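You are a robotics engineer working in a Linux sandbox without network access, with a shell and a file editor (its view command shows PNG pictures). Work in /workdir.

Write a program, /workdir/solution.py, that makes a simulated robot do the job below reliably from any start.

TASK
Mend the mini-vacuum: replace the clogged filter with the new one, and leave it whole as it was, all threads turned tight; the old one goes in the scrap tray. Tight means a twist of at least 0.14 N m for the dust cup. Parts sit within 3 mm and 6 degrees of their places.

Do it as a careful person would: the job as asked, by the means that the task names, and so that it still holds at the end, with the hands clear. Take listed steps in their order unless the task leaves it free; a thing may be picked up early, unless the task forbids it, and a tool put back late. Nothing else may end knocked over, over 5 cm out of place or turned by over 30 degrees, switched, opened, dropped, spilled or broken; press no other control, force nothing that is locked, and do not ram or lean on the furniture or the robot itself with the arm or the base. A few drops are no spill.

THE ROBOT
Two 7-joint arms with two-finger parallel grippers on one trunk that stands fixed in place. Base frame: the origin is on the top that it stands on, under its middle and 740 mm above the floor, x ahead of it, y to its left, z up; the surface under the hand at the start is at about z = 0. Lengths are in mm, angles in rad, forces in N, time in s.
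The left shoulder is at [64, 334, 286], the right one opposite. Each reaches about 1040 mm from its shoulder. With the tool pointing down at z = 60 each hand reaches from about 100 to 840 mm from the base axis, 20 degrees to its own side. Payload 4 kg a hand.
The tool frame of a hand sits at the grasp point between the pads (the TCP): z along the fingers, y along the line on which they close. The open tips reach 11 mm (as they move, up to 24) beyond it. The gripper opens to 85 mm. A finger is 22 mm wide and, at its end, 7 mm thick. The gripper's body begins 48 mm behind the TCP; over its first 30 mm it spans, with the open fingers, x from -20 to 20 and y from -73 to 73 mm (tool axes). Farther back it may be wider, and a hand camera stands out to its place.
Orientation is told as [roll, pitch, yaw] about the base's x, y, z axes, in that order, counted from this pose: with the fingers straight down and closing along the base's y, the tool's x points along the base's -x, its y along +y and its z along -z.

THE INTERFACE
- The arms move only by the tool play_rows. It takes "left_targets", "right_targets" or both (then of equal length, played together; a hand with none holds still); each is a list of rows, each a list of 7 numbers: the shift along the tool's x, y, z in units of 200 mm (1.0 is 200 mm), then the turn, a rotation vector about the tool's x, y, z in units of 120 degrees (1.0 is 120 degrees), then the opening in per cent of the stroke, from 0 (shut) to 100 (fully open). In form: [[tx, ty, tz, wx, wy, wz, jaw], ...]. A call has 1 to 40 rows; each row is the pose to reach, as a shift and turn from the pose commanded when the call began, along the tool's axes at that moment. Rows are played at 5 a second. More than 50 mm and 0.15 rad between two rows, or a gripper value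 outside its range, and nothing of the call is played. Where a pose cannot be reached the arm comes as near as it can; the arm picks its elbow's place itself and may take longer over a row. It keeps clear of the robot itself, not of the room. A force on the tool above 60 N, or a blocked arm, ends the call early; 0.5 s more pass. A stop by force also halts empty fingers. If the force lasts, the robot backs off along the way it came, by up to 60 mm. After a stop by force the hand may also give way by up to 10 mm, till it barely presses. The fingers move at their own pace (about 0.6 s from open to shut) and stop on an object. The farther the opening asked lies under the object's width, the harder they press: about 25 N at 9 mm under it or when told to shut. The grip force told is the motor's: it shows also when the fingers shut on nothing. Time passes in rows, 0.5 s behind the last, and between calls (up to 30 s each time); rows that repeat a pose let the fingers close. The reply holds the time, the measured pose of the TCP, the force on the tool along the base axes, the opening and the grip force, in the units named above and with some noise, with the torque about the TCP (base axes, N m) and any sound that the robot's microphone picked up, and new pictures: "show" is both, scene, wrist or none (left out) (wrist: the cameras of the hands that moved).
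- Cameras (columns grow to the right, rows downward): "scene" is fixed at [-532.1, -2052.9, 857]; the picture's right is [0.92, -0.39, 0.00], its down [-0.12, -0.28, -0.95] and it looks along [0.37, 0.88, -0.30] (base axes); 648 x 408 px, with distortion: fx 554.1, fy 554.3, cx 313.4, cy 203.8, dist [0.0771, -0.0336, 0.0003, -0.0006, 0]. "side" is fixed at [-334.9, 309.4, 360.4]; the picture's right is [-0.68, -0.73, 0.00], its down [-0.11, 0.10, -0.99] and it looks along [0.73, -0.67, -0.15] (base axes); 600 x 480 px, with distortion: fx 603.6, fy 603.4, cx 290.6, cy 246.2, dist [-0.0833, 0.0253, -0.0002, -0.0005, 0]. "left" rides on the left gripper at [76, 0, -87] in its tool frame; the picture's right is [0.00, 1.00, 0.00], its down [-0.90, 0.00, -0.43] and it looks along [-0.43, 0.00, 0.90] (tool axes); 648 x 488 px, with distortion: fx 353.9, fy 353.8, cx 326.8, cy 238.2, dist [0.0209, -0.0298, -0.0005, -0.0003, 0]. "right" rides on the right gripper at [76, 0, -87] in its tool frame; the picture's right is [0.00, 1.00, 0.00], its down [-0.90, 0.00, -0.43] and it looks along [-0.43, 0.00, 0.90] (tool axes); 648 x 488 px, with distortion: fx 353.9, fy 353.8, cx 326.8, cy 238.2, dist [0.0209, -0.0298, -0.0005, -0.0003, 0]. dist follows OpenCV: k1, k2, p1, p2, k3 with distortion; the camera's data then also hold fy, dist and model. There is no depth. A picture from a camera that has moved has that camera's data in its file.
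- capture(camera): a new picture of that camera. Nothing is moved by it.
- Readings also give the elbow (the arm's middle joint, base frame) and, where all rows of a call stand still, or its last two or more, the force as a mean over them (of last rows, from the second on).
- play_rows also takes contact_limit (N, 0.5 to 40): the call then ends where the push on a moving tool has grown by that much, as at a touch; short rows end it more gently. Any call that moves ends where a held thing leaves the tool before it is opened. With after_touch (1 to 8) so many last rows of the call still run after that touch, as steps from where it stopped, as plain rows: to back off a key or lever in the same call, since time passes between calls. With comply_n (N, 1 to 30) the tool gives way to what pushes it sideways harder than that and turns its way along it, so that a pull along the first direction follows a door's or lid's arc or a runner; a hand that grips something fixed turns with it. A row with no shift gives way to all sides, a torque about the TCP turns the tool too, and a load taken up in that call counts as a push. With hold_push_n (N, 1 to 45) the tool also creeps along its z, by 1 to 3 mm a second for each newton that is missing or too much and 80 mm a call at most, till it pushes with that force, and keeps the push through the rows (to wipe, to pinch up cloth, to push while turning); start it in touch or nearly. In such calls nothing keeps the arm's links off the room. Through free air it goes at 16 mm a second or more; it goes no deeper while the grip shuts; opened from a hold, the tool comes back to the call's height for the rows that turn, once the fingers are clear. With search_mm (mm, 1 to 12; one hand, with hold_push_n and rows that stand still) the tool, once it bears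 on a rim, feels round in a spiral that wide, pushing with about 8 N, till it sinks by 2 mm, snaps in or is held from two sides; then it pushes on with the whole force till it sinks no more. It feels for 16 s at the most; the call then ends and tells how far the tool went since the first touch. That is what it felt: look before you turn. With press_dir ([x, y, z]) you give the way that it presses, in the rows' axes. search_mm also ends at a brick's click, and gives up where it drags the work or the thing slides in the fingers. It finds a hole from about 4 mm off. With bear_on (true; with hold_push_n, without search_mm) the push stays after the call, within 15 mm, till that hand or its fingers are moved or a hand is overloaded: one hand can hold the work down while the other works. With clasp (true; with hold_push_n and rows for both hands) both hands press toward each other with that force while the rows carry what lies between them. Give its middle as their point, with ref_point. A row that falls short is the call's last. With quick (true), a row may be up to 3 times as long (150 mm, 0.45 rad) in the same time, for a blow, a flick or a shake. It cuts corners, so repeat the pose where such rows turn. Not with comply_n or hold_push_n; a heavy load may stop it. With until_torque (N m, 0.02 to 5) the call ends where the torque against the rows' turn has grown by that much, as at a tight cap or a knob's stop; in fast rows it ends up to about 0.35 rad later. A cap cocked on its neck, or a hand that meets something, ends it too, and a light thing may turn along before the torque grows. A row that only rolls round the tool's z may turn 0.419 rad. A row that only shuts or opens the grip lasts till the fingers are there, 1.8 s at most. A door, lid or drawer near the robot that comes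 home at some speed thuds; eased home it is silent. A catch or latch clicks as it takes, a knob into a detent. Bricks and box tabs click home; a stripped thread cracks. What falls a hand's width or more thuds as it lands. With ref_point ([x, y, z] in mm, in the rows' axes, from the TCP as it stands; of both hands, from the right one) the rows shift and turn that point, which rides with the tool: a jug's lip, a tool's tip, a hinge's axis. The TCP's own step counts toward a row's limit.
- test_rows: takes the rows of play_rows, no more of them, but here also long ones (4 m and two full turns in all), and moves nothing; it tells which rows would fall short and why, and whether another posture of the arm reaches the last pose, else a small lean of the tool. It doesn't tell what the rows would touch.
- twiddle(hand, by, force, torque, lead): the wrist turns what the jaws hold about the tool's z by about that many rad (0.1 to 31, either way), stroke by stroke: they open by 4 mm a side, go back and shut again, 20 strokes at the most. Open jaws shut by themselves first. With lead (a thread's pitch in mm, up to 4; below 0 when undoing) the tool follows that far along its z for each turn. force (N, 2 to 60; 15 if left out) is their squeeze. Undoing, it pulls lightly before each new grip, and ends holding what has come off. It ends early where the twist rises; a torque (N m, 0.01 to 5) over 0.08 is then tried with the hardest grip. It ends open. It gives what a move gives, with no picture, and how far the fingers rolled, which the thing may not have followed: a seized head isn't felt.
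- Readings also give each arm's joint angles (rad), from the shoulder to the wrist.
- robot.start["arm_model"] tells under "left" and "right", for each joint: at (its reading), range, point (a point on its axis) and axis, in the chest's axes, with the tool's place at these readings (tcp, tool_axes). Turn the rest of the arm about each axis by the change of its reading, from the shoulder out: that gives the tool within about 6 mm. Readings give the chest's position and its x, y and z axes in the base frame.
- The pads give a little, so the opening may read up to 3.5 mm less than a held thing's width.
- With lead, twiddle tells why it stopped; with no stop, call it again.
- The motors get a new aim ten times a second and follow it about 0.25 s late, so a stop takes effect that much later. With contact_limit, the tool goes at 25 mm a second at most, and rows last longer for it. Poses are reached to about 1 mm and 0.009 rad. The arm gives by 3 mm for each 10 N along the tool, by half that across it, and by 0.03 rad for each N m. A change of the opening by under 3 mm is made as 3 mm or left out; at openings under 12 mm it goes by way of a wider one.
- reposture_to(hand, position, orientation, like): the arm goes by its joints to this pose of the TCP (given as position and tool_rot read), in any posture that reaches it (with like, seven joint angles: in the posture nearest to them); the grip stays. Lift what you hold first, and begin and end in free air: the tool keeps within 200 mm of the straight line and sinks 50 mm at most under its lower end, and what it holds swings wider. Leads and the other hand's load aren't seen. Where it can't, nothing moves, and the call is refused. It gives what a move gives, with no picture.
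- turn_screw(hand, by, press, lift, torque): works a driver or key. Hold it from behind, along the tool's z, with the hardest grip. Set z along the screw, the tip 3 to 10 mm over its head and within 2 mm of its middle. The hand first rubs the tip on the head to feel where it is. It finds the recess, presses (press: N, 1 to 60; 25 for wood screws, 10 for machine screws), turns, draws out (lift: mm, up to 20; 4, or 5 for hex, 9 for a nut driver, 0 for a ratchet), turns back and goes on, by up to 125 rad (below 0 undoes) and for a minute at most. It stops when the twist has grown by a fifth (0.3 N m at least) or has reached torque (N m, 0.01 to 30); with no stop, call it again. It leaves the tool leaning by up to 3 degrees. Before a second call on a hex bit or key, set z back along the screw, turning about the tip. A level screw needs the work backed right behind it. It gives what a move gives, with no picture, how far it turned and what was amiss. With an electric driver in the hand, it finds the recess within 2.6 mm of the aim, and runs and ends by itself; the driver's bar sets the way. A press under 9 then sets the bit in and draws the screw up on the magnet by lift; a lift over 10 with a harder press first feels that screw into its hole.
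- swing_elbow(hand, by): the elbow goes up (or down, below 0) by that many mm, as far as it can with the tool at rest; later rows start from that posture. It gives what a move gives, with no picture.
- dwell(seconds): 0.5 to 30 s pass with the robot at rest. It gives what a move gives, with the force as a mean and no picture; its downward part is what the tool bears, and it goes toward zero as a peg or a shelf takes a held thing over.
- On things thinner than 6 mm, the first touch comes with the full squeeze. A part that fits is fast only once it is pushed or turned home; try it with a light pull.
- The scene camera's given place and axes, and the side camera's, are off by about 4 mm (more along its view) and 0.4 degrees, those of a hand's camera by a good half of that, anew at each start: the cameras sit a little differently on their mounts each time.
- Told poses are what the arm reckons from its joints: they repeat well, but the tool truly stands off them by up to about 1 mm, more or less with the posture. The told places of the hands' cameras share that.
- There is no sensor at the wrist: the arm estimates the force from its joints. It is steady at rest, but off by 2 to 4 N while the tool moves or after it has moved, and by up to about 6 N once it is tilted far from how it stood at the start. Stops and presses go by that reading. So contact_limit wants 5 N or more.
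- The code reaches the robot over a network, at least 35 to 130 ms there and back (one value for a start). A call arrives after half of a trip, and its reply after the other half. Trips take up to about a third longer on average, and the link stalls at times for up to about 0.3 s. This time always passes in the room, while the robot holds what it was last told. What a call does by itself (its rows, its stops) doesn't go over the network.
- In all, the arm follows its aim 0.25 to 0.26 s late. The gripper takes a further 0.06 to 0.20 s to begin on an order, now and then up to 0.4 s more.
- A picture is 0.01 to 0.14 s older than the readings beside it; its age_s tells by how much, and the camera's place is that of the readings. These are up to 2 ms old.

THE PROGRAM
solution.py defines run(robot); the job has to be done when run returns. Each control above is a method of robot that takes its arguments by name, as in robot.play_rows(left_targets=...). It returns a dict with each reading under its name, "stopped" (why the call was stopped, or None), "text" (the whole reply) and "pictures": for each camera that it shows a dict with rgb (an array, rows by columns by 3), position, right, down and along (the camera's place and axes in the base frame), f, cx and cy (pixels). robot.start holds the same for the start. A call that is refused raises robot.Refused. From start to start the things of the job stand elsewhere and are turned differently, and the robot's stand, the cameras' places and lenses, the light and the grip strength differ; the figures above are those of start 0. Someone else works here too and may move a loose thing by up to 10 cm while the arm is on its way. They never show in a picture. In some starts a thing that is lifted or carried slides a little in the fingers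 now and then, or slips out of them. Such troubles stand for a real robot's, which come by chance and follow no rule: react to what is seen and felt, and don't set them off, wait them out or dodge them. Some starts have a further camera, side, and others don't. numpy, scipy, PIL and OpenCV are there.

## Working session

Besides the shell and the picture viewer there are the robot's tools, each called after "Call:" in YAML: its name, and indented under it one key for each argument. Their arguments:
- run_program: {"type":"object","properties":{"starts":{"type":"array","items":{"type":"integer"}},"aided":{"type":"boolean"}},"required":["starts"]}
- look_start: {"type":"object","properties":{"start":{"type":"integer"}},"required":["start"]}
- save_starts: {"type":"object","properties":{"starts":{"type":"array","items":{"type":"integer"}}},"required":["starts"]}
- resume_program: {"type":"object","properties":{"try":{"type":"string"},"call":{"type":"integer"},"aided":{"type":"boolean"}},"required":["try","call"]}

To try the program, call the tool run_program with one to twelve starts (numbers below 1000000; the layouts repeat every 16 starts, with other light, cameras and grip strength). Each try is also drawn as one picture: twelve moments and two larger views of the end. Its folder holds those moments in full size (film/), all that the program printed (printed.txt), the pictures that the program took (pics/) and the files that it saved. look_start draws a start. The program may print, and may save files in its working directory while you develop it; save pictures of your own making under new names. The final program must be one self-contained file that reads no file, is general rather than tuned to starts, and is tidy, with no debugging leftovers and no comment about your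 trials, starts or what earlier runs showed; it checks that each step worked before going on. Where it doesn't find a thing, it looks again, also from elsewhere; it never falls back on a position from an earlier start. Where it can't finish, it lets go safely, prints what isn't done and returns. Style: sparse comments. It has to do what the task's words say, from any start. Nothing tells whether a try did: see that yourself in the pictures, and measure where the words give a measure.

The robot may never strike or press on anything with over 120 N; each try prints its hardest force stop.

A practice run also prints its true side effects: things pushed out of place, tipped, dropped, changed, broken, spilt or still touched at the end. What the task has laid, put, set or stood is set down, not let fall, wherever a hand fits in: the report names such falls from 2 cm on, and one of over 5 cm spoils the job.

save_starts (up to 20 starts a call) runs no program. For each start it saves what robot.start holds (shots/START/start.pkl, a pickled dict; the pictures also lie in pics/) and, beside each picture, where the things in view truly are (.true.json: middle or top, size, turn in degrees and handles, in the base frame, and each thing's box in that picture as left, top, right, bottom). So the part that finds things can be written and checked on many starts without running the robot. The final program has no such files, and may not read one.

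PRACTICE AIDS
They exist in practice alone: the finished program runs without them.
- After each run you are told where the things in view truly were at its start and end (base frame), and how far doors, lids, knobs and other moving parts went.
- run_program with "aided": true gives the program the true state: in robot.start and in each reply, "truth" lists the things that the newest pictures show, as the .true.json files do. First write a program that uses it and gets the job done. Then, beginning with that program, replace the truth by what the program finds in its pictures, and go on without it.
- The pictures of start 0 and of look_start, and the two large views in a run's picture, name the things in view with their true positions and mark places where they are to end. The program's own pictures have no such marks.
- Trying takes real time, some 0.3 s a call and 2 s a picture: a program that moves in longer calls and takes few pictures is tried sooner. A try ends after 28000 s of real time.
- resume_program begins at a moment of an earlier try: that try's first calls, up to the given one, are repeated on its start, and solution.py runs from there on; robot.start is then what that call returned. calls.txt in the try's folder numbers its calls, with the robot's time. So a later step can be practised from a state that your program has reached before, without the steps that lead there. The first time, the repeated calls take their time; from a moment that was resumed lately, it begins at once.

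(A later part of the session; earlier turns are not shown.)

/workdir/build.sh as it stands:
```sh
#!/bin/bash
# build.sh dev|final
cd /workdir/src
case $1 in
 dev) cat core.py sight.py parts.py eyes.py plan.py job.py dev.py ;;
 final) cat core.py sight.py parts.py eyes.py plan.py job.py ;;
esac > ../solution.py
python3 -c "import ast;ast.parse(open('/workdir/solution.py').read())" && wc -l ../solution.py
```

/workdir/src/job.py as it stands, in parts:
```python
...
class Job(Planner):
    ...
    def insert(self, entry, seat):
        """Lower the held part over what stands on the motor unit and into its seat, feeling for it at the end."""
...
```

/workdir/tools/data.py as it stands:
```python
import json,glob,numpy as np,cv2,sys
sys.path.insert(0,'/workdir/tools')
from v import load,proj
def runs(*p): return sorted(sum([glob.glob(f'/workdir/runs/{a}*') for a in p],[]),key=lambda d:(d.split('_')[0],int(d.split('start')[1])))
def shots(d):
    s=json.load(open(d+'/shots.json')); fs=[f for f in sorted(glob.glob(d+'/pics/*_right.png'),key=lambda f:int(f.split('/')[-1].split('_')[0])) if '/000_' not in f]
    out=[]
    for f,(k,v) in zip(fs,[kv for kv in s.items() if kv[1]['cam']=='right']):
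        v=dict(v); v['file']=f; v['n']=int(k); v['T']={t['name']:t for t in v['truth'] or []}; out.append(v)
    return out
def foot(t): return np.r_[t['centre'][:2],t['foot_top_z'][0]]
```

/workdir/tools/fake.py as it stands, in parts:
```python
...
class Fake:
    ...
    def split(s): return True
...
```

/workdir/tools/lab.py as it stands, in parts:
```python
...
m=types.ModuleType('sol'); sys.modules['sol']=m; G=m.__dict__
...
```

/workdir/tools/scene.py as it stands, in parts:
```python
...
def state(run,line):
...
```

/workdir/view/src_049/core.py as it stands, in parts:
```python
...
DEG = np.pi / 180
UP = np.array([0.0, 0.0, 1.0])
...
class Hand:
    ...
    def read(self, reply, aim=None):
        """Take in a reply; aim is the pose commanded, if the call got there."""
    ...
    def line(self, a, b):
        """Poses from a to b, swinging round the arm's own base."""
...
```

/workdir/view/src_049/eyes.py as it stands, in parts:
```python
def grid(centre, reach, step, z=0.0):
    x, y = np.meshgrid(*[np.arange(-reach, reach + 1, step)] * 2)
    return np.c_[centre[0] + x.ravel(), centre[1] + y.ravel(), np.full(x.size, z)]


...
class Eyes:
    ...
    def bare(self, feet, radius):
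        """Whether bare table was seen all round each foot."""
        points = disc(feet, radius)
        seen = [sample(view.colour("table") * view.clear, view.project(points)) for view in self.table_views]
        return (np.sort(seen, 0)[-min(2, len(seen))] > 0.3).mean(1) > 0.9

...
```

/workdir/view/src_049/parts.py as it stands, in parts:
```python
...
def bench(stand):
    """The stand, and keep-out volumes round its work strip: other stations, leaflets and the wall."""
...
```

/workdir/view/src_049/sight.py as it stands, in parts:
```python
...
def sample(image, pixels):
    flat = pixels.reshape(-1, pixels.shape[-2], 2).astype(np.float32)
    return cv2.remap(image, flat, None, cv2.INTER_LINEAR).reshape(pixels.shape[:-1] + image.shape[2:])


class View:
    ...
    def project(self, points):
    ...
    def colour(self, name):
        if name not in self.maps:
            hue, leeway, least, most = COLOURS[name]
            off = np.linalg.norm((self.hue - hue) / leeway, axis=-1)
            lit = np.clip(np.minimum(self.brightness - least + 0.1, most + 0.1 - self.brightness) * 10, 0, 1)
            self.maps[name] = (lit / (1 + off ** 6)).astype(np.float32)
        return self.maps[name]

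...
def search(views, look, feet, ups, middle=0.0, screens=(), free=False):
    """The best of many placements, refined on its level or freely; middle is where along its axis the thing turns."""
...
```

Call:
run_program:
  starts: [512,513,514,515,516,517,518,519,520,521]
  aided: true

```text
start 512: the program ran to its end; ended at 457 s after 251 calls; force stops 0; side effects: sv clogged was dropped, not set down; picture: runs/050_start512/film.png
truly, at the start (base frame, mm): vacuum motor unit middle [230.0, -200.0, 69.0], turned -90.0 degrees; new filter middle [144.0, -363.0, 30.0], turned -21.0 degrees; dust cup middle [230.0, -200.0, 168.0], turned -90.0 degrees; crevice nozzle middle [230.0, -200.0, 227.0], turned -90.0 degrees; scrap top [274.0, -344.0, 4.0], turned -104.0 degrees; green spray head middle [385.0, 9.0, 56.0], turned -90.0 degrees; vacuum leaflet middle [563.0, -239.0, 133.0], turned -90.0 degrees; blue spray head middle [310.0, 9.0, 56.0], turned -90.0 degrees; yellow spray head middle [235.0, 9.0, 56.0], turned -90.0 degrees; peg board middle [310.0, 5.0, 26.0], turned -90.0 degrees; mophead leaflet middle [339.0, -660.0, 133.0], turned -90.0 degrees; sprayer leaflet middle [569.0, 250.0, 133.0], turned -90.0 degrees; scrap tray middle [274.0, -344.0, 15.0], turned -104.0 degrees
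truly, at the end (base frame, mm): vacuum motor unit middle [230.0, -200.0, 69.0], turned -89.0 degrees; new filter middle [230.0, -201.0, 140.0], turned 33.0 degrees; dust cup middle [230.0, -200.0, 168.0], turned -89.0 degrees; crevice nozzle middle [230.0, -200.0, 227.0], turned -89.0 degrees; clogged filter middle [275.0, -343.0, 34.0], turned -131.0 degrees; scrap top [274.0, -344.0, 4.0], turned -104.0 degrees; sprayer leaflet middle [569.0, 250.0, 133.0], turned -90.0 degrees; yellow spray head middle [235.0, 9.0, 56.0], turned -90.0 degrees; dosing cup middle [155.0, -5.0, 28.0], turned -90.0 degrees; blue spray head middle [310.0, 9.0, 56.0], turned -90.0 degrees; scrap tray middle [274.0, -344.0, 15.0], turned -104.0 degrees; green spray head middle [385.0, 9.0, 56.0], turned -90.0 degrees; green screw collar middle [155.0, 70.0, 18.0], turned -90.0 degrees; peg board middle [310.0, 5.0, 26.0], turned -90.0 degrees; swivel post middle [120.0, -450.0, 28.0], turned 0.0 degrees
calls 251 sim 456 real 793 cpu 46  INJECTED drop at row 8 of 9 travel<go_above | the clogged filter slipped out of the fingers. | Done:

start 513: the program ran to its end; ended at 455 s after 233 calls; force stops 0; side effects: sv clogged was dropped, not set down; picture: runs/050_start513/film.png
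truly, at the start (base frame, mm): vacuum motor unit middle [280.0, -200.0, 69.0], turned -90.0 degrees; new filter middle [310.0, -81.0, 30.0], turned -118.0 degrees; dust cup middle [280.0, -200.0, 168.0], turned -90.0 degrees; crevice nozzle middle [280.0, -200.0, 227.0], turned -90.0 degrees; scrap top [249.0, -329.0, 4.0], turned -89.0 degrees; green spray head middle [435.0, 9.0, 56.0], turned -90.0 degrees; blue spray head middle [360.0, 9.0, 56.0], turned -90.0 degrees; vacuum leaflet middle [605.0, -192.0, 133.0], turned -90.0 degrees; yellow spray head middle [285.0, 9.0, 56.0], turned -90.0 degrees; mophead leaflet middle [389.0, -660.0, 133.0], turned -90.0 degrees; peg board middle [360.0, 5.0, 26.0], turned -90.0 degrees; swivel post middle [170.0, -450.0, 28.0], turned 0.0 degrees; scrap tray middle [249.0, -329.0, 15.0], turned -89.0 degrees; sprayer leaflet middle [619.0, 250.0, 133.0], turned -90.0 degrees
truly, at the end (base frame, mm): vacuum motor unit middle [280.0, -199.0, 69.0], turned -87.0 degrees; new filter middle [280.0, -200.0, 140.0], turned -175.0 degrees; dust cup middle [280.0, -199.0, 168.0], turned -90.0 degrees; crevice nozzle middle [280.0, -199.0, 227.0], turned -90.0 degrees; clogged filter middle [233.0, -353.0, 17.0], turned -31.0 degrees; scrap top [249.0, -329.0, 4.0], turned -89.0 degrees; yellow spray head middle [285.0, 9.0, 56.0], turned -90.0 degrees; sprayer leaflet middle [619.0, 250.0, 133.0], turned -90.0 degrees; dosing cup middle [205.0, -5.0, 28.0], turned -90.0 degrees; blue spray head middle [360.0, 9.0, 56.0], turned -90.0 degrees; scrap tray middle [249.0, -329.0, 15.0], turned -89.0 degrees; green spray head middle [435.0, 9.0, 56.0], turned -90.0 degrees; green screw collar middle [205.0, 70.0, 18.0], turned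 -90.0 degrees; peg board middle [360.0, 5.0, 26.0], turned -90.0 degrees
calls 233 sim 455 real 819 cpu 54  INJECTED drop at row 7 of 8 travel<go_above | the clogged filter slipped out of the fingers. | Done:

start 514: the program ran to its end; ended at 449 s after 251 calls; force stops 0; side effects: sv clogged was dropped, not set down; picture: runs/050_start514/film.png
truly, at the start (base frame, mm): vacuum motor unit middle [230.0, -200.0, 69.0], turned -90.0 degrees; new filter middle [188.0, -134.0, 30.0], turned 31.0 degrees; dust cup middle [230.0, -200.0, 168.0], turned -90.0 degrees; crevice nozzle middle [230.0, -200.0, 227.0], turned -90.0 degrees; scrap top [229.0, -348.0, 4.0], turned -94.0 degrees; green spray head middle [385.0, 9.0, 56.0], turned -90.0 degrees; light switch rocker middle [685.0, -650.0, 453.0], turned to 7.0 degrees (shut -7.0, open 7.0); mophead leaflet middle [339.0, -660.0, 133.0], turned -90.0 degrees; blue spray head middle [310.0, 9.0, 56.0], turned -90.0 degrees; vacuum leaflet middle [560.0, -232.0, 133.0], turned -90.0 degrees; yellow spray head middle [235.0, 9.0, 56.0], turned -90.0 degrees; peg board middle [310.0, 5.0, 26.0], turned -90.0 degrees; sprayer leaflet middle [569.0, 250.0, 133.0], turned -90.0 degrees; scrap tray middle [229.0, -348.0, 15.0], turned -94.0 degrees
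truly, at the end (base frame, mm): vacuum motor unit middle [229.0, -201.0, 69.0], turned -90.0 degrees; new filter middle [229.0, -201.0, 140.0], turned -33.0 degrees; dust cup middle [229.0, -201.0, 168.0], turned -89.0 degrees; crevice nozzle middle [229.0, -201.0, 227.0], turned -89.0 degrees; clogged filter middle [230.0, -345.0, 34.0], turned -143.0 degrees; scrap top [229.0, -348.0, 4.0], turned -94.0 degrees; sprayer leaflet middle [569.0, 250.0, 133.0], turned -90.0 degrees; yellow spray head middle [235.0, 9.0, 56.0], turned -90.0 degrees; dosing cup middle [155.0, -5.0, 28.0], turned -90.0 degrees; blue spray head middle [310.0, 9.0, 56.0], turned -90.0 degrees; scrap tray middle [229.0, -348.0, 15.0], turned -94.0 degrees; green spray head middle [385.0, 9.0, 56.0], turned -90.0 degrees; green screw collar middle [155.0, 70.0, 18.0], turned -90.0 degrees; peg board middle [310.0, 5.0, 26.0], turned -90.0 degrees; swivel post middle [120.0, -450.0, 28.0], turned 0.0 degrees
truly, parts that move: light switch rocker turns from -7 (shut) to 7 (open) degrees: 7 at the start, 7 to 7 on the way, 7 at the end
calls 251 sim 449 real 808 cpu 45  INJECTED drop at row 7 of 11 travel<go_above | the clogged filter slipped out of the fingers. | Done:

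start 515: the program ran to its end; ended at 494 s after 270 calls; force stops 0; side effects: sv clogged was dropped, not set down; picture: runs/050_start515/film.png
truly, at the start (base frame, mm): vacuum motor unit middle [230.0, -200.0, 69.0], turned -90.0 degrees; new filter middle [155.0, -143.0, 30.0], turned 159.0 degrees; dust cup middle [230.0, -200.0, 168.0], turned -90.0 degrees; crevice nozzle middle [230.0, -200.0, 227.0], turned -90.0 degrees; scrap top [279.0, -344.0, 4.0], turned -59.0 degrees; green spray head middle [385.0, 9.0, 56.0], turned -90.0 degrees; blue spray head middle [310.0, 9.0, 56.0], turned -90.0 degrees; vacuum leaflet middle [556.0, -226.0, 133.0], turned -92.0 degrees; yellow spray head middle [235.0, 9.0, 56.0], turned -90.0 degrees; peg board middle [310.0, 5.0, 26.0], turned -90.0 degrees; sprayer leaflet middle [569.0, 250.0, 133.0], turned -90.0 degrees; mophead leaflet middle [339.0, -660.0, 133.0], turned -90.0 degrees; scrap tray middle [279.0, -344.0, 15.0], turned -59.0 degrees
truly, at the end (base frame, mm): vacuum motor unit middle [229.0, -200.0, 69.0], turned -90.0 degrees; new filter middle [229.0, -200.0, 140.0], turned 83.0 degrees; dust cup middle [229.0, -200.0, 168.0], turned -93.0 degrees; crevice nozzle middle [229.0, -200.0, 227.0], turned -93.0 degrees; clogged filter middle [280.0, -343.0, 34.0], turned -104.0 degrees; scrap top [279.0, -344.0, 4.0], turned -59.0 degrees; sprayer leaflet middle [569.0, 250.0, 133.0], turned -90.0 degrees; yellow spray head middle [235.0, 9.0, 56.0], turned -90.0 degrees; dosing cup middle [155.0, -5.0, 28.0], turned -90.0 degrees; blue spray head middle [310.0, 9.0, 56.0], turned -90.0 degrees; scrap tray middle [279.0, -344.0, 15.0], turned -59.0 degrees; green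 spray head middle [385.0, 9.0, 56.0], turned -90.0 degrees; green screw collar middle [155.0, 70.0, 18.0], turned -90.0 degrees; peg board middle [310.0, 5.0, 26.0], turned -90.0 degrees; swivel post middle [120.0, -450.0, 28.0], turned 0.0 degrees
calls 270 sim 494 real 895 cpu 59  INJECTED drop at row 6 of 8 travel<go_above | the clogged filter slipped out of the fingers. | the mesh shroud is not where it was. | Done:

start 516: the program ran to its end; ended at 449 s after 234 calls; force stops 0; side effects: sv clogged was dropped, not set down; picture: runs/050_start516/film.png
truly, at the start (base frame, mm): vacuum motor unit middle [280.0, -200.0, 69.0], turned -90.0 degrees; new filter middle [184.0, -147.0, 30.0], turned 19.0 degrees; dust cup middle [280.0, -200.0, 168.0], turned -90.0 degrees; crevice nozzle middle [280.0, -200.0, 227.0], turned -90.0 degrees; scrap top [230.0, -332.0, 4.0], turned -114.0 degrees; green spray head middle [435.0, 9.0, 56.0], turned -90.0 degrees; blue spray head middle [360.0, 9.0, 56.0], turned -90.0 degrees; mophead leaflet middle [389.0, -660.0, 133.0], turned -90.0 degrees; vacuum leaflet middle [585.0, -197.0, 133.0], turned -93.0 degrees; yellow spray head middle [285.0, 9.0, 56.0], turned -90.0 degrees; light switch rocker middle [735.0, -650.0, 453.0], turned to 7.0 degrees (shut -7.0, open 7.0); peg board middle [360.0, 5.0, 26.0], turned -90.0 degrees; swivel post middle [170.0, -450.0, 28.0], turned 0.0 degrees
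truly, at the end (base frame, mm): vacuum motor unit middle [280.0, -200.0, 69.0], turned -91.0 degrees; new filter middle [281.0, -201.0, 140.0], turned -48.0 degrees; dust cup middle [280.0, -200.0, 168.0], turned -91.0 degrees; crevice nozzle middle [280.0, -200.0, 227.0], turned -91.0 degrees; clogged filter middle [222.0, -356.0, 17.0], turned 22.0 degrees; scrap top [230.0, -332.0, 4.0], turned -114.0 degrees; yellow spray head middle [285.0, 9.0, 56.0], turned -90.0 degrees; sprayer leaflet middle [619.0, 250.0, 133.0], turned -90.0 degrees; dosing cup middle [205.0, -5.0, 28.0], turned -90.0 degrees; blue spray head middle [360.0, 9.0, 56.0], turned -90.0 degrees; scrap tray middle [230.0, -332.0, 15.0], turned -114.0 degrees; green spray head middle [435.0, 9.0, 56.0], turned -90.0 degrees; green screw collar middle [205.0, 70.0, 18.0], turned -90.0 degrees; peg board middle [360.0, 5.0, 26.0], turned -90.0 degrees
truly, parts that move: light switch rocker turns from -7 (shut) to 7 (open) degrees: 7 at the start, 7 to 7 on the way, 7 at the end
calls 234 sim 449 real 834 cpu 55  INJECTED drop at row 6 of 9 travel<go_above | the clogged filter slipped out of the fingers. | Done:

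start 517: the program ran to its end; ended at 519 s after 254 calls; force stops 0; side effects: sv clogged was dropped, not set down; picture: runs/050_start517/film.png
truly, at the start (base frame, mm): vacuum motor unit middle [280.0, -200.0, 69.0], turned -90.0 degrees; new filter middle [165.0, -236.0, 30.0], turned -57.0 degrees; dust cup middle [280.0, -200.0, 168.0], turned -90.0 degrees; crevice nozzle middle [280.0, -200.0, 227.0], turned -90.0 degrees; scrap top [377.0, -364.0, 4.0], turned -87.0 degrees; green spray head middle [435.0, 9.0, 56.0], turned -90.0 degrees; blue spray head middle [360.0, 9.0, 56.0], turned -90.0 degrees; mophead leaflet middle [389.0, -660.0, 133.0], turned -90.0 degrees; yellow spray head middle [285.0, 9.0, 56.0], turned -90.0 degrees; peg board middle [360.0, 5.0, 26.0], turned -90.0 degrees; vacuum leaflet middle [599.0, -290.0, 133.0], turned -90.0 degrees; scrap tray middle [377.0, -364.0, 15.0], turned -87.0 degrees; swivel post middle [170.0, -450.0, 28.0], turned 0.0 degrees; dosing cup middle [205.0, -5.0, 28.0], turned -90.0 degrees; sprayer leaflet middle [619.0, 250.0, 133.0], turned -90.0 degrees
truly, at the end (base frame, mm): vacuum motor unit middle [281.0, -200.0, 69.0], turned -80.0 degrees; new filter middle [281.0, -200.0, 140.0], turned -113.0 degrees; dust cup middle [281.0, -200.0, 168.0], turned -84.0 degrees; crevice nozzle middle [281.0, -200.0, 227.0], turned -84.0 degrees; clogged filter middle [378.0, -365.0, 34.0], turned -95.0 degrees; scrap top [377.0, -364.0, 4.0], turned -87.0 degrees; sprayer leaflet middle [619.0, 250.0, 133.0], turned -90.0 degrees; scrap tray middle [377.0, -364.0, 15.0], turned -87.0 degrees; swivel post middle [170.0, -450.0, 28.0], turned 0.0 degrees; yellow spray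 head middle [285.0, 9.0, 56.0], turned -90.0 degrees; green spray head middle [435.0, 9.0, 56.0], turned -90.0 degrees; blue spray head middle [360.0, 9.0, 56.0], turned -90.0 degrees; dosing cup middle [205.0, -5.0, 28.0], turned -90.0 degrees
calls 254 sim 519 real 936 cpu 47  INJECTED drop at row 9 of 10 travel<go_above | the clogged filter slipped out of the fingers. | Done:

start 518: the program ran to its end; ended at 483 s after 269 calls; force stops 0; side effects: sv clogged was dropped, not set down; picture: runs/050_start518/film.png
truly, at the start (base frame, mm): vacuum motor unit middle [330.0, -200.0, 69.0], turned -90.0 degrees; new filter middle [188.0, -392.0, 30.0], turned 53.0 degrees; dust cup middle [330.0, -200.0, 168.0], turned -90.0 degrees; crevice nozzle middle [330.0, -200.0, 227.0], turned -90.0 degrees; scrap top [331.0, -357.0, 4.0], turned -95.0 degrees; mophead leaflet middle [439.0, -660.0, 133.0], turned -90.0 degrees; blue spray head middle [410.0, 9.0, 56.0], turned -90.0 degrees; yellow spray head middle [335.0, 9.0, 56.0], turned -90.0 degrees; green spray head middle [485.0, 9.0, 56.0], turned -90.0 degrees; swivel post middle [220.0, -450.0, 28.0], turned 0.0 degrees; light switch rocker middle [785.0, -650.0, 453.0], turned to 7.0 degrees (shut -7.0, open 7.0); scrap tray middle [331.0, -357.0, 15.0], turned -95.0 degrees; mop frame middle [190.0, -645.0, 24.0], turned -90.0 degrees; dosing cup middle [255.0, -5.0, 28.0], turned -90.0 degrees; peg board middle [410.0, 5.0, 26.0], turned -90.0 degrees
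truly, at the end (base frame, mm): vacuum motor unit middle [330.0, -199.0, 69.0], turned -91.0 degrees; new filter middle [330.0, -199.0, 140.0], turned 166.0 degrees; dust cup middle [330.0, -199.0, 168.0], turned -91.0 degrees; crevice nozzle middle [330.0, -199.0, 227.0], turned -91.0 degrees; clogged filter middle [331.0, -359.0, 17.0], turned -168.0 degrees; scrap top [330.0, -365.0, 4.0], turned -90.0 degrees; yellow spray head middle [335.0, 9.0, 56.0], turned -90.0 degrees; sprayer leaflet middle [669.0, 250.0, 133.0], turned -90.0 degrees; dosing cup middle [255.0, -5.0, 28.0], turned -90.0 degrees; blue spray head middle [410.0, 9.0, 56.0], turned -90.0 degrees; green spray head middle [485.0, 9.0, 56.0], turned -90.0 degrees; scrap tray middle [330.0, -365.0, 15.0], turned -90.0 degrees; green screw collar middle [255.0, 70.0, 18.0], turned -90.0 degrees; peg board middle [410.0, 5.0, 26.0], turned -90.0 degrees
truly, parts that move: light switch rocker turns from -7 (shut) to 7 (open) degrees: 7 at the start, 7 to 7 on the way, 7 at the end
calls 269 sim 483 real 836 cpu 55  INJECTED drop at row 9 of 10 travel<go_above | the clogged filter slipped out of the fingers. | there is no clear way for the right hand. | Done:

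start 519: the program ran to its end; ended at 217 s after 127 calls; force stops 0; side effects: none; picture: runs/050_start519/film.png
truly, at the start (base frame, mm): vacuum motor unit middle [280.0, -300.0, 69.0], turned -90.0 degrees; new filter middle [140.0, -341.0, 30.0], turned -48.0 degrees; dust cup middle [280.0, -300.0, 168.0], turned -90.0 degrees; crevice nozzle middle [280.0, -300.0, 227.0], turned -90.0 degrees; scrap top [269.0, -428.0, 4.0], turned 15.0 degrees; blue spray head middle [360.0, -91.0, 56.0], turned -90.0 degrees; green spray head middle [435.0, -91.0, 56.0], turned -90.0 degrees; yellow spray head middle [285.0, -91.0, 56.0], turned -90.0 degrees; peg board middle [360.0, -95.0, 26.0], turned -90.0 degrees; dosing cup middle [205.0, -105.0, 28.0], turned -90.0 degrees; green screw collar middle [205.0, -30.0, 18.0], turned -90.0 degrees; yellow screw collar middle [205.0, 40.0, 18.0], turned -90.0 degrees; scrap tray middle [269.0, -428.0, 15.0], turned 15.0 degrees; vacuum leaflet middle [609.0, -313.0, 133.0], turned -90.0 degrees; mophead leaflet middle [389.0, -760.0, 133.0], turned -90.0 degrees; blue screw collar middle [205.0, 110.0, 18.0], turned -90.0 degrees
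truly, at the end (base frame, mm): vacuum motor unit middle [280.0, -300.0, 69.0], turned -90.0 degrees; new filter middle [140.0, -341.0, 30.0], turned -48.0 degrees; foam sleeve middle [280.0, -300.0, 140.0], turned -90.0 degrees; mesh shroud middle [484.0, -133.0, 30.0], turned -116.0 degrees; dust cup middle [402.0, -414.0, 50.0], turned 4.0 degrees; crevice nozzle middle [402.0, -414.0, 109.0], turned 4.0 degrees; clogged filter middle [280.0, -300.0, 140.0], turned -90.0 degrees; scrap top [269.0, -428.0, 4.0], turned 15.0 degrees; sprayer leaflet middle [619.0, 150.0, 133.0], turned -90.0 degrees; scrap tray middle [269.0, -428.0, 15.0], turned 15.0 degrees; yellow spray head middle [285.0, -91.0, 56.0], turned -90.0 degrees; dosing cup middle [205.0, -105.0, 28.0], turned -90.0 degrees; blue spray head middle [360.0, -91.0, 56.0], turned -90.0 degrees; swivel post middle [170.0, -550.0, 28.0], turned 0.0 degrees; yellow bottle middle [450.0, 360.0, 61.0], turned -90.0 degrees; cloth gripper middle [90.0, -550.0, 8.0], turned -90.0 degrees
calls 127 sim 216 real 425 cpu 43  the mesh shroud slipped out of the fingers. | Stopped, because the mesh shroud is not to be seen.

start 520: the program ran to its end; ended at 470 s after 256 calls; force stops 0; side effects: sv clogged was dropped, not set down; picture: runs/050_start520/film.png
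truly, at the start (base frame, mm): vacuum motor unit middle [230.0, -200.0, 69.0], turned -90.0 degrees; new filter middle [335.0, -217.0, 30.0], turned 131.0 degrees; dust cup middle [230.0, -200.0, 168.0], turned -90.0 degrees; crevice nozzle middle [230.0, -200.0, 227.0], turned -90.0 degrees; scrap top [249.0, -347.0, 4.0], turned -158.0 degrees; light switch rocker middle [685.0, -650.0, 453.0], turned to 7.0 degrees (shut -7.0, open 7.0); mophead leaflet middle [339.0, -660.0, 133.0], turned -90.0 degrees; green spray head middle [385.0, 9.0, 56.0], turned -90.0 degrees; blue spray head middle [310.0, 9.0, 56.0], turned -90.0 degrees; yellow spray head middle [235.0, 9.0, 56.0], turned -90.0 degrees; vacuum leaflet middle [561.0, -213.0, 133.0], turned -90.0 degrees; peg board middle [310.0, 5.0, 26.0], turned -90.0 degrees; scrap tray middle [249.0, -347.0, 15.0], turned -158.0 degrees
truly, at the end (base frame, mm): vacuum motor unit middle [230.0, -201.0, 69.0], turned -95.0 degrees; new filter middle [231.0, -201.0, 140.0], turned 152.0 degrees; dust cup middle [230.0, -201.0, 168.0], turned -93.0 degrees; crevice nozzle middle [230.0, -201.0, 227.0], turned -93.0 degrees; clogged filter middle [251.0, -345.0, 34.0], turned -105.0 degrees; scrap top [249.0, -347.0, 4.0], turned -158.0 degrees; sprayer leaflet middle [569.0, 250.0, 133.0], turned -90.0 degrees; yellow spray head middle [235.0, 9.0, 56.0], turned -90.0 degrees; dosing cup middle [155.0, -5.0, 28.0], turned -90.0 degrees; blue spray head middle [310.0, 9.0, 56.0], turned -90.0 degrees; scrap tray middle [249.0, -347.0, 15.0], turned -158.0 degrees; green spray head middle [385.0, 9.0, 56.0], turned -90.0 degrees; green screw collar middle [155.0, 70.0, 18.0], turned -90.0 degrees; peg board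 middle [310.0, 5.0, 26.0], turned -90.0 degrees; swivel post middle [120.0, -450.0, 28.0], turned 0.0 degrees
truly, parts that move: light switch rocker turns from -7 (shut) to 7 (open) degrees: 7 at the start, 7 to 7 on the way, 7 at the end
calls 256 sim 469 real 833 cpu 47  INJECTED drop at row 11 of 12 travel<go_above | the clogged filter slipped out of the fingers. | Done:

start 521: the program ran to its end; ended at 446 s after 251 calls; force stops 0; side effects: sv clogged was dropped, not set down; picture: runs/050_start521/film.png
truly, at the start (base frame, mm): vacuum motor unit middle [230.0, -200.0, 69.0], turned -90.0 degrees; new filter middle [309.0, -181.0, 30.0], turned -3.0 degrees; dust cup middle [230.0, -200.0, 168.0], turned -90.0 degrees; crevice nozzle middle [230.0, -200.0, 227.0], turned -90.0 degrees; scrap top [278.0, -350.0, 4.0], turned -124.0 degrees; mophead leaflet middle [339.0, -660.0, 133.0], turned -90.0 degrees; scrap tray middle [278.0, -350.0, 15.0], turned -124.0 degrees; green spray head middle [385.0, 9.0, 56.0], turned -90.0 degrees; blue spray head middle [310.0, 9.0, 56.0], turned -90.0 degrees; vacuum leaflet middle [546.0, -221.0, 133.0], turned -91.0 degrees; yellow spray head middle [235.0, 9.0, 56.0], turned -90.0 degrees; swivel post middle [120.0, -450.0, 28.0], turned 0.0 degrees; peg board middle [310.0, 5.0, 26.0], turned -90.0 degrees
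truly, at the end (base frame, mm): vacuum motor unit middle [230.0, -201.0, 69.0], turned -89.0 degrees; new filter middle [231.0, -201.0, 140.0], turned -20.0 degrees; dust cup middle [230.0, -201.0, 168.0], turned -88.0 degrees; crevice nozzle middle [230.0, -201.0, 227.0], turned -88.0 degrees; clogged filter middle [278.0, -350.0, 34.0], turned -135.0 degrees; scrap top [278.0, -350.0, 4.0], turned -124.0 degrees; sprayer leaflet middle [569.0, 250.0, 133.0], turned -90.0 degrees; yellow spray head middle [235.0, 9.0, 56.0], turned -90.0 degrees; dosing cup middle [155.0, -5.0, 28.0], turned -90.0 degrees; blue spray head middle [310.0, 9.0, 56.0], turned -90.0 degrees; scrap tray middle [278.0, -350.0, 15.0], turned -124.0 degrees; green spray head middle [385.0, 9.0, 56.0], turned -90.0 degrees; green screw collar middle [155.0, 70.0, 18.0], turned -90.0 degrees; peg board middle [310.0, 5.0, 26.0], turned -90.0 degrees; swivel post middle [120.0, -450.0, 28.0], turned 0.0 degrees
calls 251 sim 446 real 738 cpu 45  INJECTED drop at row 6 of 9 travel<go_above | the clogged filter slipped out of the fingers. | Done:
```

```bash
cd /workdir; for d in runs/050_start5*; do echo "$d $(grep -m1 'find clogged' $d/log.txt | cut -c1-90) | lowerings of it: $(grep -c 'locate clogged.* tray' $d/log.txt)"; done | head -12; echo; for d in $(grep -l "the clogged filter slipped" runs/04[678]*/log.txt); do echo "$d $(grep -A30 'the clogged filter slipped' $d | grep -m1 'find clogged' | cut -c1-90)"; done | head; echo; grep -n -B4 -A3 "slipped" runs/050_start519/log.txt | cut -c1-190 | head -14; grep "search\|find mesh" runs/050_start519/log.txt | tail -22 | cut -c1-110 | head -24
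```

```text
runs/050_start512    find clogged filter True tray at[278.2 -346.4 4.0] err[-0.8 -0.4 0.0] t0 | lowerings of it: 4
runs/050_start513    find clogged filter True tray at[210.5 -388.2 17.0] ax[0.53 0.85 0.00] err[-6.8 -9.7 0. | lowerings of it: 1
runs/050_start514    find clogged filter True tray at[239.8 -317.1 4.0] err[-0.2 1.9 0.0] t0 | lowerings of it: 4
runs/050_start515    find clogged filter True tray at[281.4 -351.8 4.0] err[0.4 0.2 0.0] t0 | lowerings of it: 5
runs/050_start516    find clogged filter True tray at[209.6 -327.9 17.0] ax[0.38 -0.92 0.00] err[-0.9 0.4 0. | lowerings of it: 1
runs/050_start517    find clogged filter True tray at[381.5 -366.1 4.0] err[-0.5 -1.1 0.0] t0 | lowerings of it: 4
runs/050_start518    find clogged filter True tray at[338.3 -373.2 17.0] ax[-0.87 -0.50 0.00] err[-0.7 -1.1  | lowerings of it: 4
runs/050_start519  | lowerings of it: 0
runs/050_start520    find clogged filter True tray at[246.4 -351.5 4.0] err[-0.6 0.5 0.0] t0 | lowerings of it: 4
runs/050_start521    find clogged filter True tray at[281.0 -327.6 4.0] err[-0.0 0.4 0.0] t0 | lowerings of it: 4

runs/046_start400/log.txt    find clogged filter True tray at[275.8 -305.8 4.0] err[0.8 -0.8 0.0] t0
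runs/046_start402/log.txt    find clogged filter True tray at[227.4 -351.8 4.0] err[-0.6 0.2 0.0] t0
runs/046_start408/log.txt    find clogged filter True table at[250.7 -259.2 3.2] ax[-0.06 0.31 0.95] err[-0.2 -0.1 0
runs/046_start409/log.txt    find clogged filter True perched at[222.7 -212.6 123.9] ax[0.42 0.78 0.46] err[-0.8 -0.
runs/046_start410/log.txt    find clogged filter True table at[288.2 -374.0 13.0] ax[-0.37 -0.93 0.00] err[-1.0 0.1 
runs/048_start435/log.txt    find clogged filter True stand at[229.5 -199.9 110.0] err[-0.5 0.1 0.0] t0
runs/048_start440/log.txt    find clogged filter True tray at[282.2 -390.8 17.0] ax[-0.27 0.96 0.00] err[5.0 -12.0 0

67-64 t127 R  rise<lift p[281.1 -299.7 245.2] r[0.00 0.00 -3.04] F[-1.3 0.2 0.0] o42.4 ff42.2 q7 -0.1
68-65 PIC#14 watch_held<lift mesh shroud [280, -300, 233] y-90 t0
69-   held mesh shroud 0.89 0.90 in[-1.2 0.1 43.4] slant0.1 hand at[280.1 -300.0 201.7] err[-0.0 0.1 -1.3] t0
70-67 t130 R  travel<go_above p[403.1 -216.1 210.6] r[-0.01 -0.00 -1.89] F[0.3 -0.3 0.3] o0.0 ff6.5 q7 1.0 heard: thud stopped in row 13 (right hand): the held thing left the tool
71:Trying again: the mesh shroud slipped out of the fingers.
72-69 t133 R  travel<overview p[274.6 -211.4 379.9] r[0.01 -0.00 -0.62] F[0.7 0.5 -2.2] o84.8 ff0.0 q7 2.0
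73-70 PIC#15 overview<rounds mesh shroud [484, -133, 30] y-116 t180
74-72 t136 R  travel<overview p[387.4 -192.6 379.8] r[-0.00 -0.00 -2.19] F[0.2 0.1 0.0] o84.8 ff0.0 q7 0.6
   search 8935 0.00 False
   search 71040 0.16 480.3 -186.5 21.5 | 0.00 1.00 0.00
   search 30000 0.00 False
   find mesh shroud False None at[403.1 -216.1 210.6] err[-81.1 -83.0 210.6] t180
   search 39015 0.59 270.4 -424.3 0.0 | 0.97 0.24 0.00
   search 7450 0.00 False
   search 7450 0.00 False
   search 59664 0.20 476.8 -180.2 21.5 | 0.19 0.98 0.00
   search 30000 0.00 False
   find mesh shroud False None at[403.1 -216.1 210.6] err[-81.1 -83.0 210.6] t180
   search 39015 0.83 272.2 -426.7 0.0 | 0.97 0.25 0.00
   search 7538 0.00 False
   search 7538 0.00 False
   search 60408 0.00 False
   search 30000 0.00 False
   find mesh shroud False None at[403.1 -216.1 210.6] err[-81.1 -83.0 210.6] t180
   search 39015 0.98 268.8 -427.3 0.0 | 0.97 0.25 0.00
   search 12042 0.00 False
   search 12042 0.00 False
   search 94512 0.16 468.8 -186.2 21.5 | 0.27 0.96 0.00
   search 30000 0.00 False
   find mesh shroud False None at[403.1 -216.1 210.6] err[-81.1 -83.0 210.6] t180
```

View /workdir/runs/050_start519/film.png

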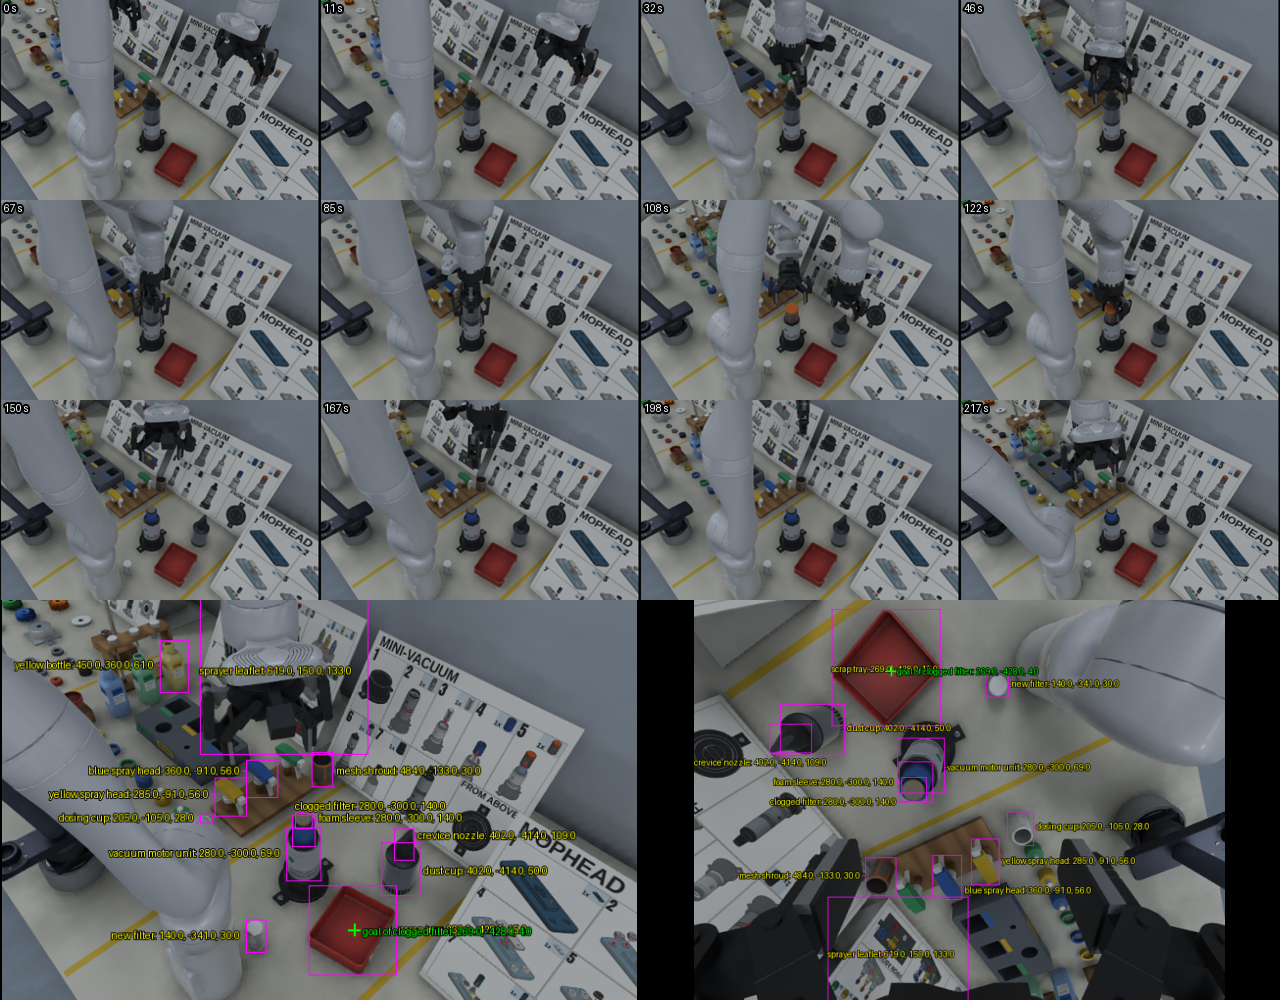

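```bash
cd /workdir; cat tools/lab.py | head -40; cat > /tmp/bare.py <<'E'
import sys; sys.path.insert(0,'/workdir/tools')
from scene import *
from PIL import Image, ImageDraw
runs=sys.argv[1:]; ims=[]
for r in runs:
    J,S,V,pic=state(r,30); E=J.eyes
    sp=grid(J.stand,400,5); n=161
    pts=sp[:,None]
    seen=np.array([sample(v.colour("table")*v.clear,v.project(pts))[:,0] for v in E.table_views])
    cnt=(seen>0.3).sum(0).reshape(n,n); b=E.bare(sp,3).reshape(n,n)
    keep=(np.min([s(sp+3*UP) for s in bench(J.stand)],0)<0).reshape(n,n)
    im=np.zeros((n,n,3),np.uint8); im[...,1]=np.where(b,200,cnt*50); im[...,2]=keep*160; im[...,0]=np.where(b,200,0)
    I=Image.fromarray(im[::-1]).resize((n*3,n*3),0); D=ImageDraw.Draw(I); T={}
    for s in S[:12]:
        for t in s['truth'] or []:
            if 'centre' in t and 'size' in t: T.setdefault(t['name'],t)
    for t in T.values():
        a=t['yaw']*DEG; c=np.array(t['centre'][:2])-J.stand; sx,sy=np.array(t['size'][:2])/2
        P=[c+np.array([[np.cos(a),-np.sin(a)],[np.sin(a),np.cos(a)]])@[i*sx,j*sy] for i,j in((1,1),(1,-1),(-1,-1),(-1,1),(1,1))]
        D.line([((p[0]+402.5)*.6,(402.5-p[1])*.6) for p in P],fill=(255,0,0))
    D.text((3,3),r,fill=(255,255,255)); ims.append(I)
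W=Image.new('RGB',(483*3,483*((len(ims)+2)//3)))
for i,I in enumerate(ims): W.paste(I,(483*(i%3),483*(i//3)))
W.save('/workdir/view/m.png')
E
./build.sh final; python3 /tmp/bare.py 050_start519 048_start435 047_start420 050_start512 050_start518 050_start521 2>&1 | tail -5
```

```text
"""offline vision bench"""
import sys,types,time; sys.path.insert(0,'/workdir/tools')
from data import *
def src(*names): return ''.join(open(f'/workdir/src/{n}.py').read() for n in names)
m=types.ModuleType('sol'); sys.modules['sol']=m; G=m.__dict__
import os
exec(compile(src('core','sight','parts','eyes','plan','job'),'sol','exec'),G)
globals().update({k:v for k,v in G.items() if not k.startswith('__')})
np.set_printoptions(precision=2,suppress=True,linewidth=200)
def mount_of(d):
    if os.path.exists(d+'/mount.json'): return tuple(np.array(x) for x in json.load(open(d+'/mount.json')))
    s=shots(d)[0]; p=load(s['file']); r=s['reply']; R=Rotation.from_euler('xyz',r['right_tool_rot']).as_matrix()@DOWNWARD
    return np.array([75.7,0,-86.5]),R.T@camera_axes(p)
_m={}
def view_of(s,white=None,mount=None):
    d=s['file'].split('/pics')[0]
    if d not in _m: _m[d]=mount_of(d)
    v=View(load(s['file']),_m[d],np.array(s['reply']['right_position']),s['reply']['right_opening'])
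    if mount is not None: v.correct(mount)
    if white is not None: v.develop(white)
    return v
def white_of(S): return table_colour([load(s['file']) for s in S[:4]])
def draw(v,items,c=None,w=None,size=480,mask=True):
    im=(255*(v.picture['rgb'][:,:,::-1]/255.)**.65).astype(np.uint8).copy()
    if mask: im[(cv2.dilate(v.clear,np.ones((3,3)))-v.clear)>0]=(255,0,255)
    if c is None: o=np.zeros(2); k=1
    else:
        u=v.project(np.asarray(c,float)).round().astype(int); u=np.clip(u,0,[647,487]); im=cv2.copyMakeBorder(im,300,300,300,300,0)[u[1]+300-w:u[1]+300+w,u[0]+300-w:u[0]+300+w]; k=size/(2*w); o=u-w-.5
        im=cv2.resize(im,(size,size),interpolation=cv2.INTER_CUBIC)
    for look,f,a in items:
        P,T,W=look.edges(np.array([f],float),np.array([a],float),v.eye)
        for p,x in zip((v.project(P[0])-o)*k-.5,W[0]):
            if x>.1: cv2.circle(im,tuple((p*16).round().astype(int)),20 if k>1.5 else 10,(0,255,0),-1,cv2.LINE_AA,4)
    return im
def sheet(ims,cols,out='/workdir/view/a.png'):
    ims=list(ims)+[ims[0]*0]*(-len(ims)%cols); cv2.imwrite(out,np.vstack([np.hstack(ims[i:i+cols]) for i in range(0,len(ims),cols)]))
def views(d):
    """lazy developed views of a v2 run"""
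    S=shots(d); w=white_of(S); err=np.array(S[-1]['error'])
    return S,lambda i:view_of(S[i],w,err)
1711 ../solution.py
```

View /workdir/view/m.png

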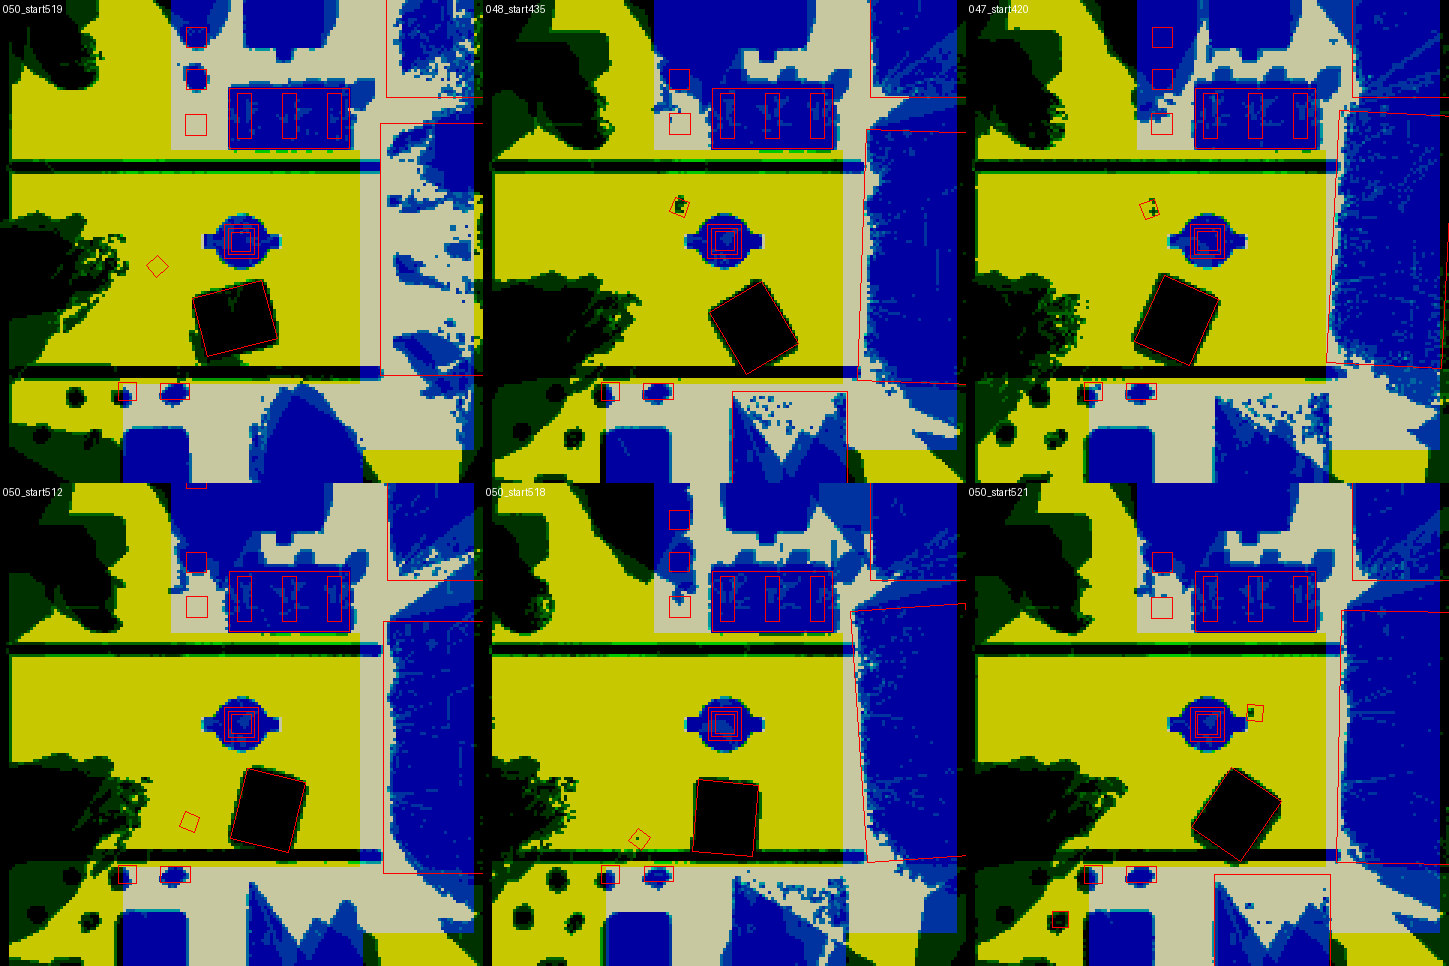

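```bash
cd /workdir; cat > /tmp/where.py <<'E'
import sys,glob,re; sys.path.insert(0,'/workdir/tools')
from lab import *
n=0
for d in sorted(glob.glob('/workdir/runs/0[45]*_start*')):
    if not os.path.exists(d+'/log.txt') or int(d.split('/')[-1][:3]) in (44,45,49): continue
    L=open(d+'/log.txt').read().split('\n'); st=None
    for i,x in enumerate(L):
        m=re.match(r'   calib .* (\S+) (\S+) \S+$',x)
        if m: st=np.array([float(m[1]),float(m[2])])
        m=re.match(r'Trying again: the (.*) slipped',x)
        if m and st is not None:
            n+=1; pos=None
            for y in L[i:i+90]:
                k=re.search(m[1]+r' \[(.*?)\] y(\S+) t([\d.]+)',y)
                if k and 'overview' in y: pos=np.array(k[1].split(','),float); info=k[2],k[3]
                if y.startswith('   find '+m[1]+' True'): break
            if pos is None: print(d[-12:],m[1],'never in view'); continue
            gap=min(s(pos) for s in bench(st)[3:])
            if gap<32: print(d[-12:],m[1],'rel',pos-np.r_[st,0],info,f'gap {gap:.0f}',[x[:60] for x in L if x.startswith(('Done','Stop'))][0][:52])
print(n)
E
python3 /tmp/where.py 2>&1 | head -30
```

```text
046_start403 mesh shroud rel [123.1 206.2  42. ] ('148', '180') gap -37 Stopped, because the mesh shroud is not to be seen.
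046_start411 foam sleeve never in view
047_start419 foam sleeve rel [183.2  34.8  22. ] ('-74', '0') gap 21 Stopped, because the fingers met something beside th
047_start420 dust cup rel [ 253.9 -266.6   28. ] ('-159', '90') gap -33 Stopped, because 'tilt'.
047_start423 new filter never in view
048_start435 clogged filter never in view
048_start435 mesh shroud rel [202.2 -20.8  21. ] ('-27', '90') gap 5 Stopped, because the hand cannot get at the mesh shr
048_start438 foam sleeve never in view
048_start442 dust cup never in view
050_start519 mesh shroud rel [203.6 166.7  30. ] ('-116', '180') gap 4 Stopped, because the mesh shroud is not to be seen.
62
```

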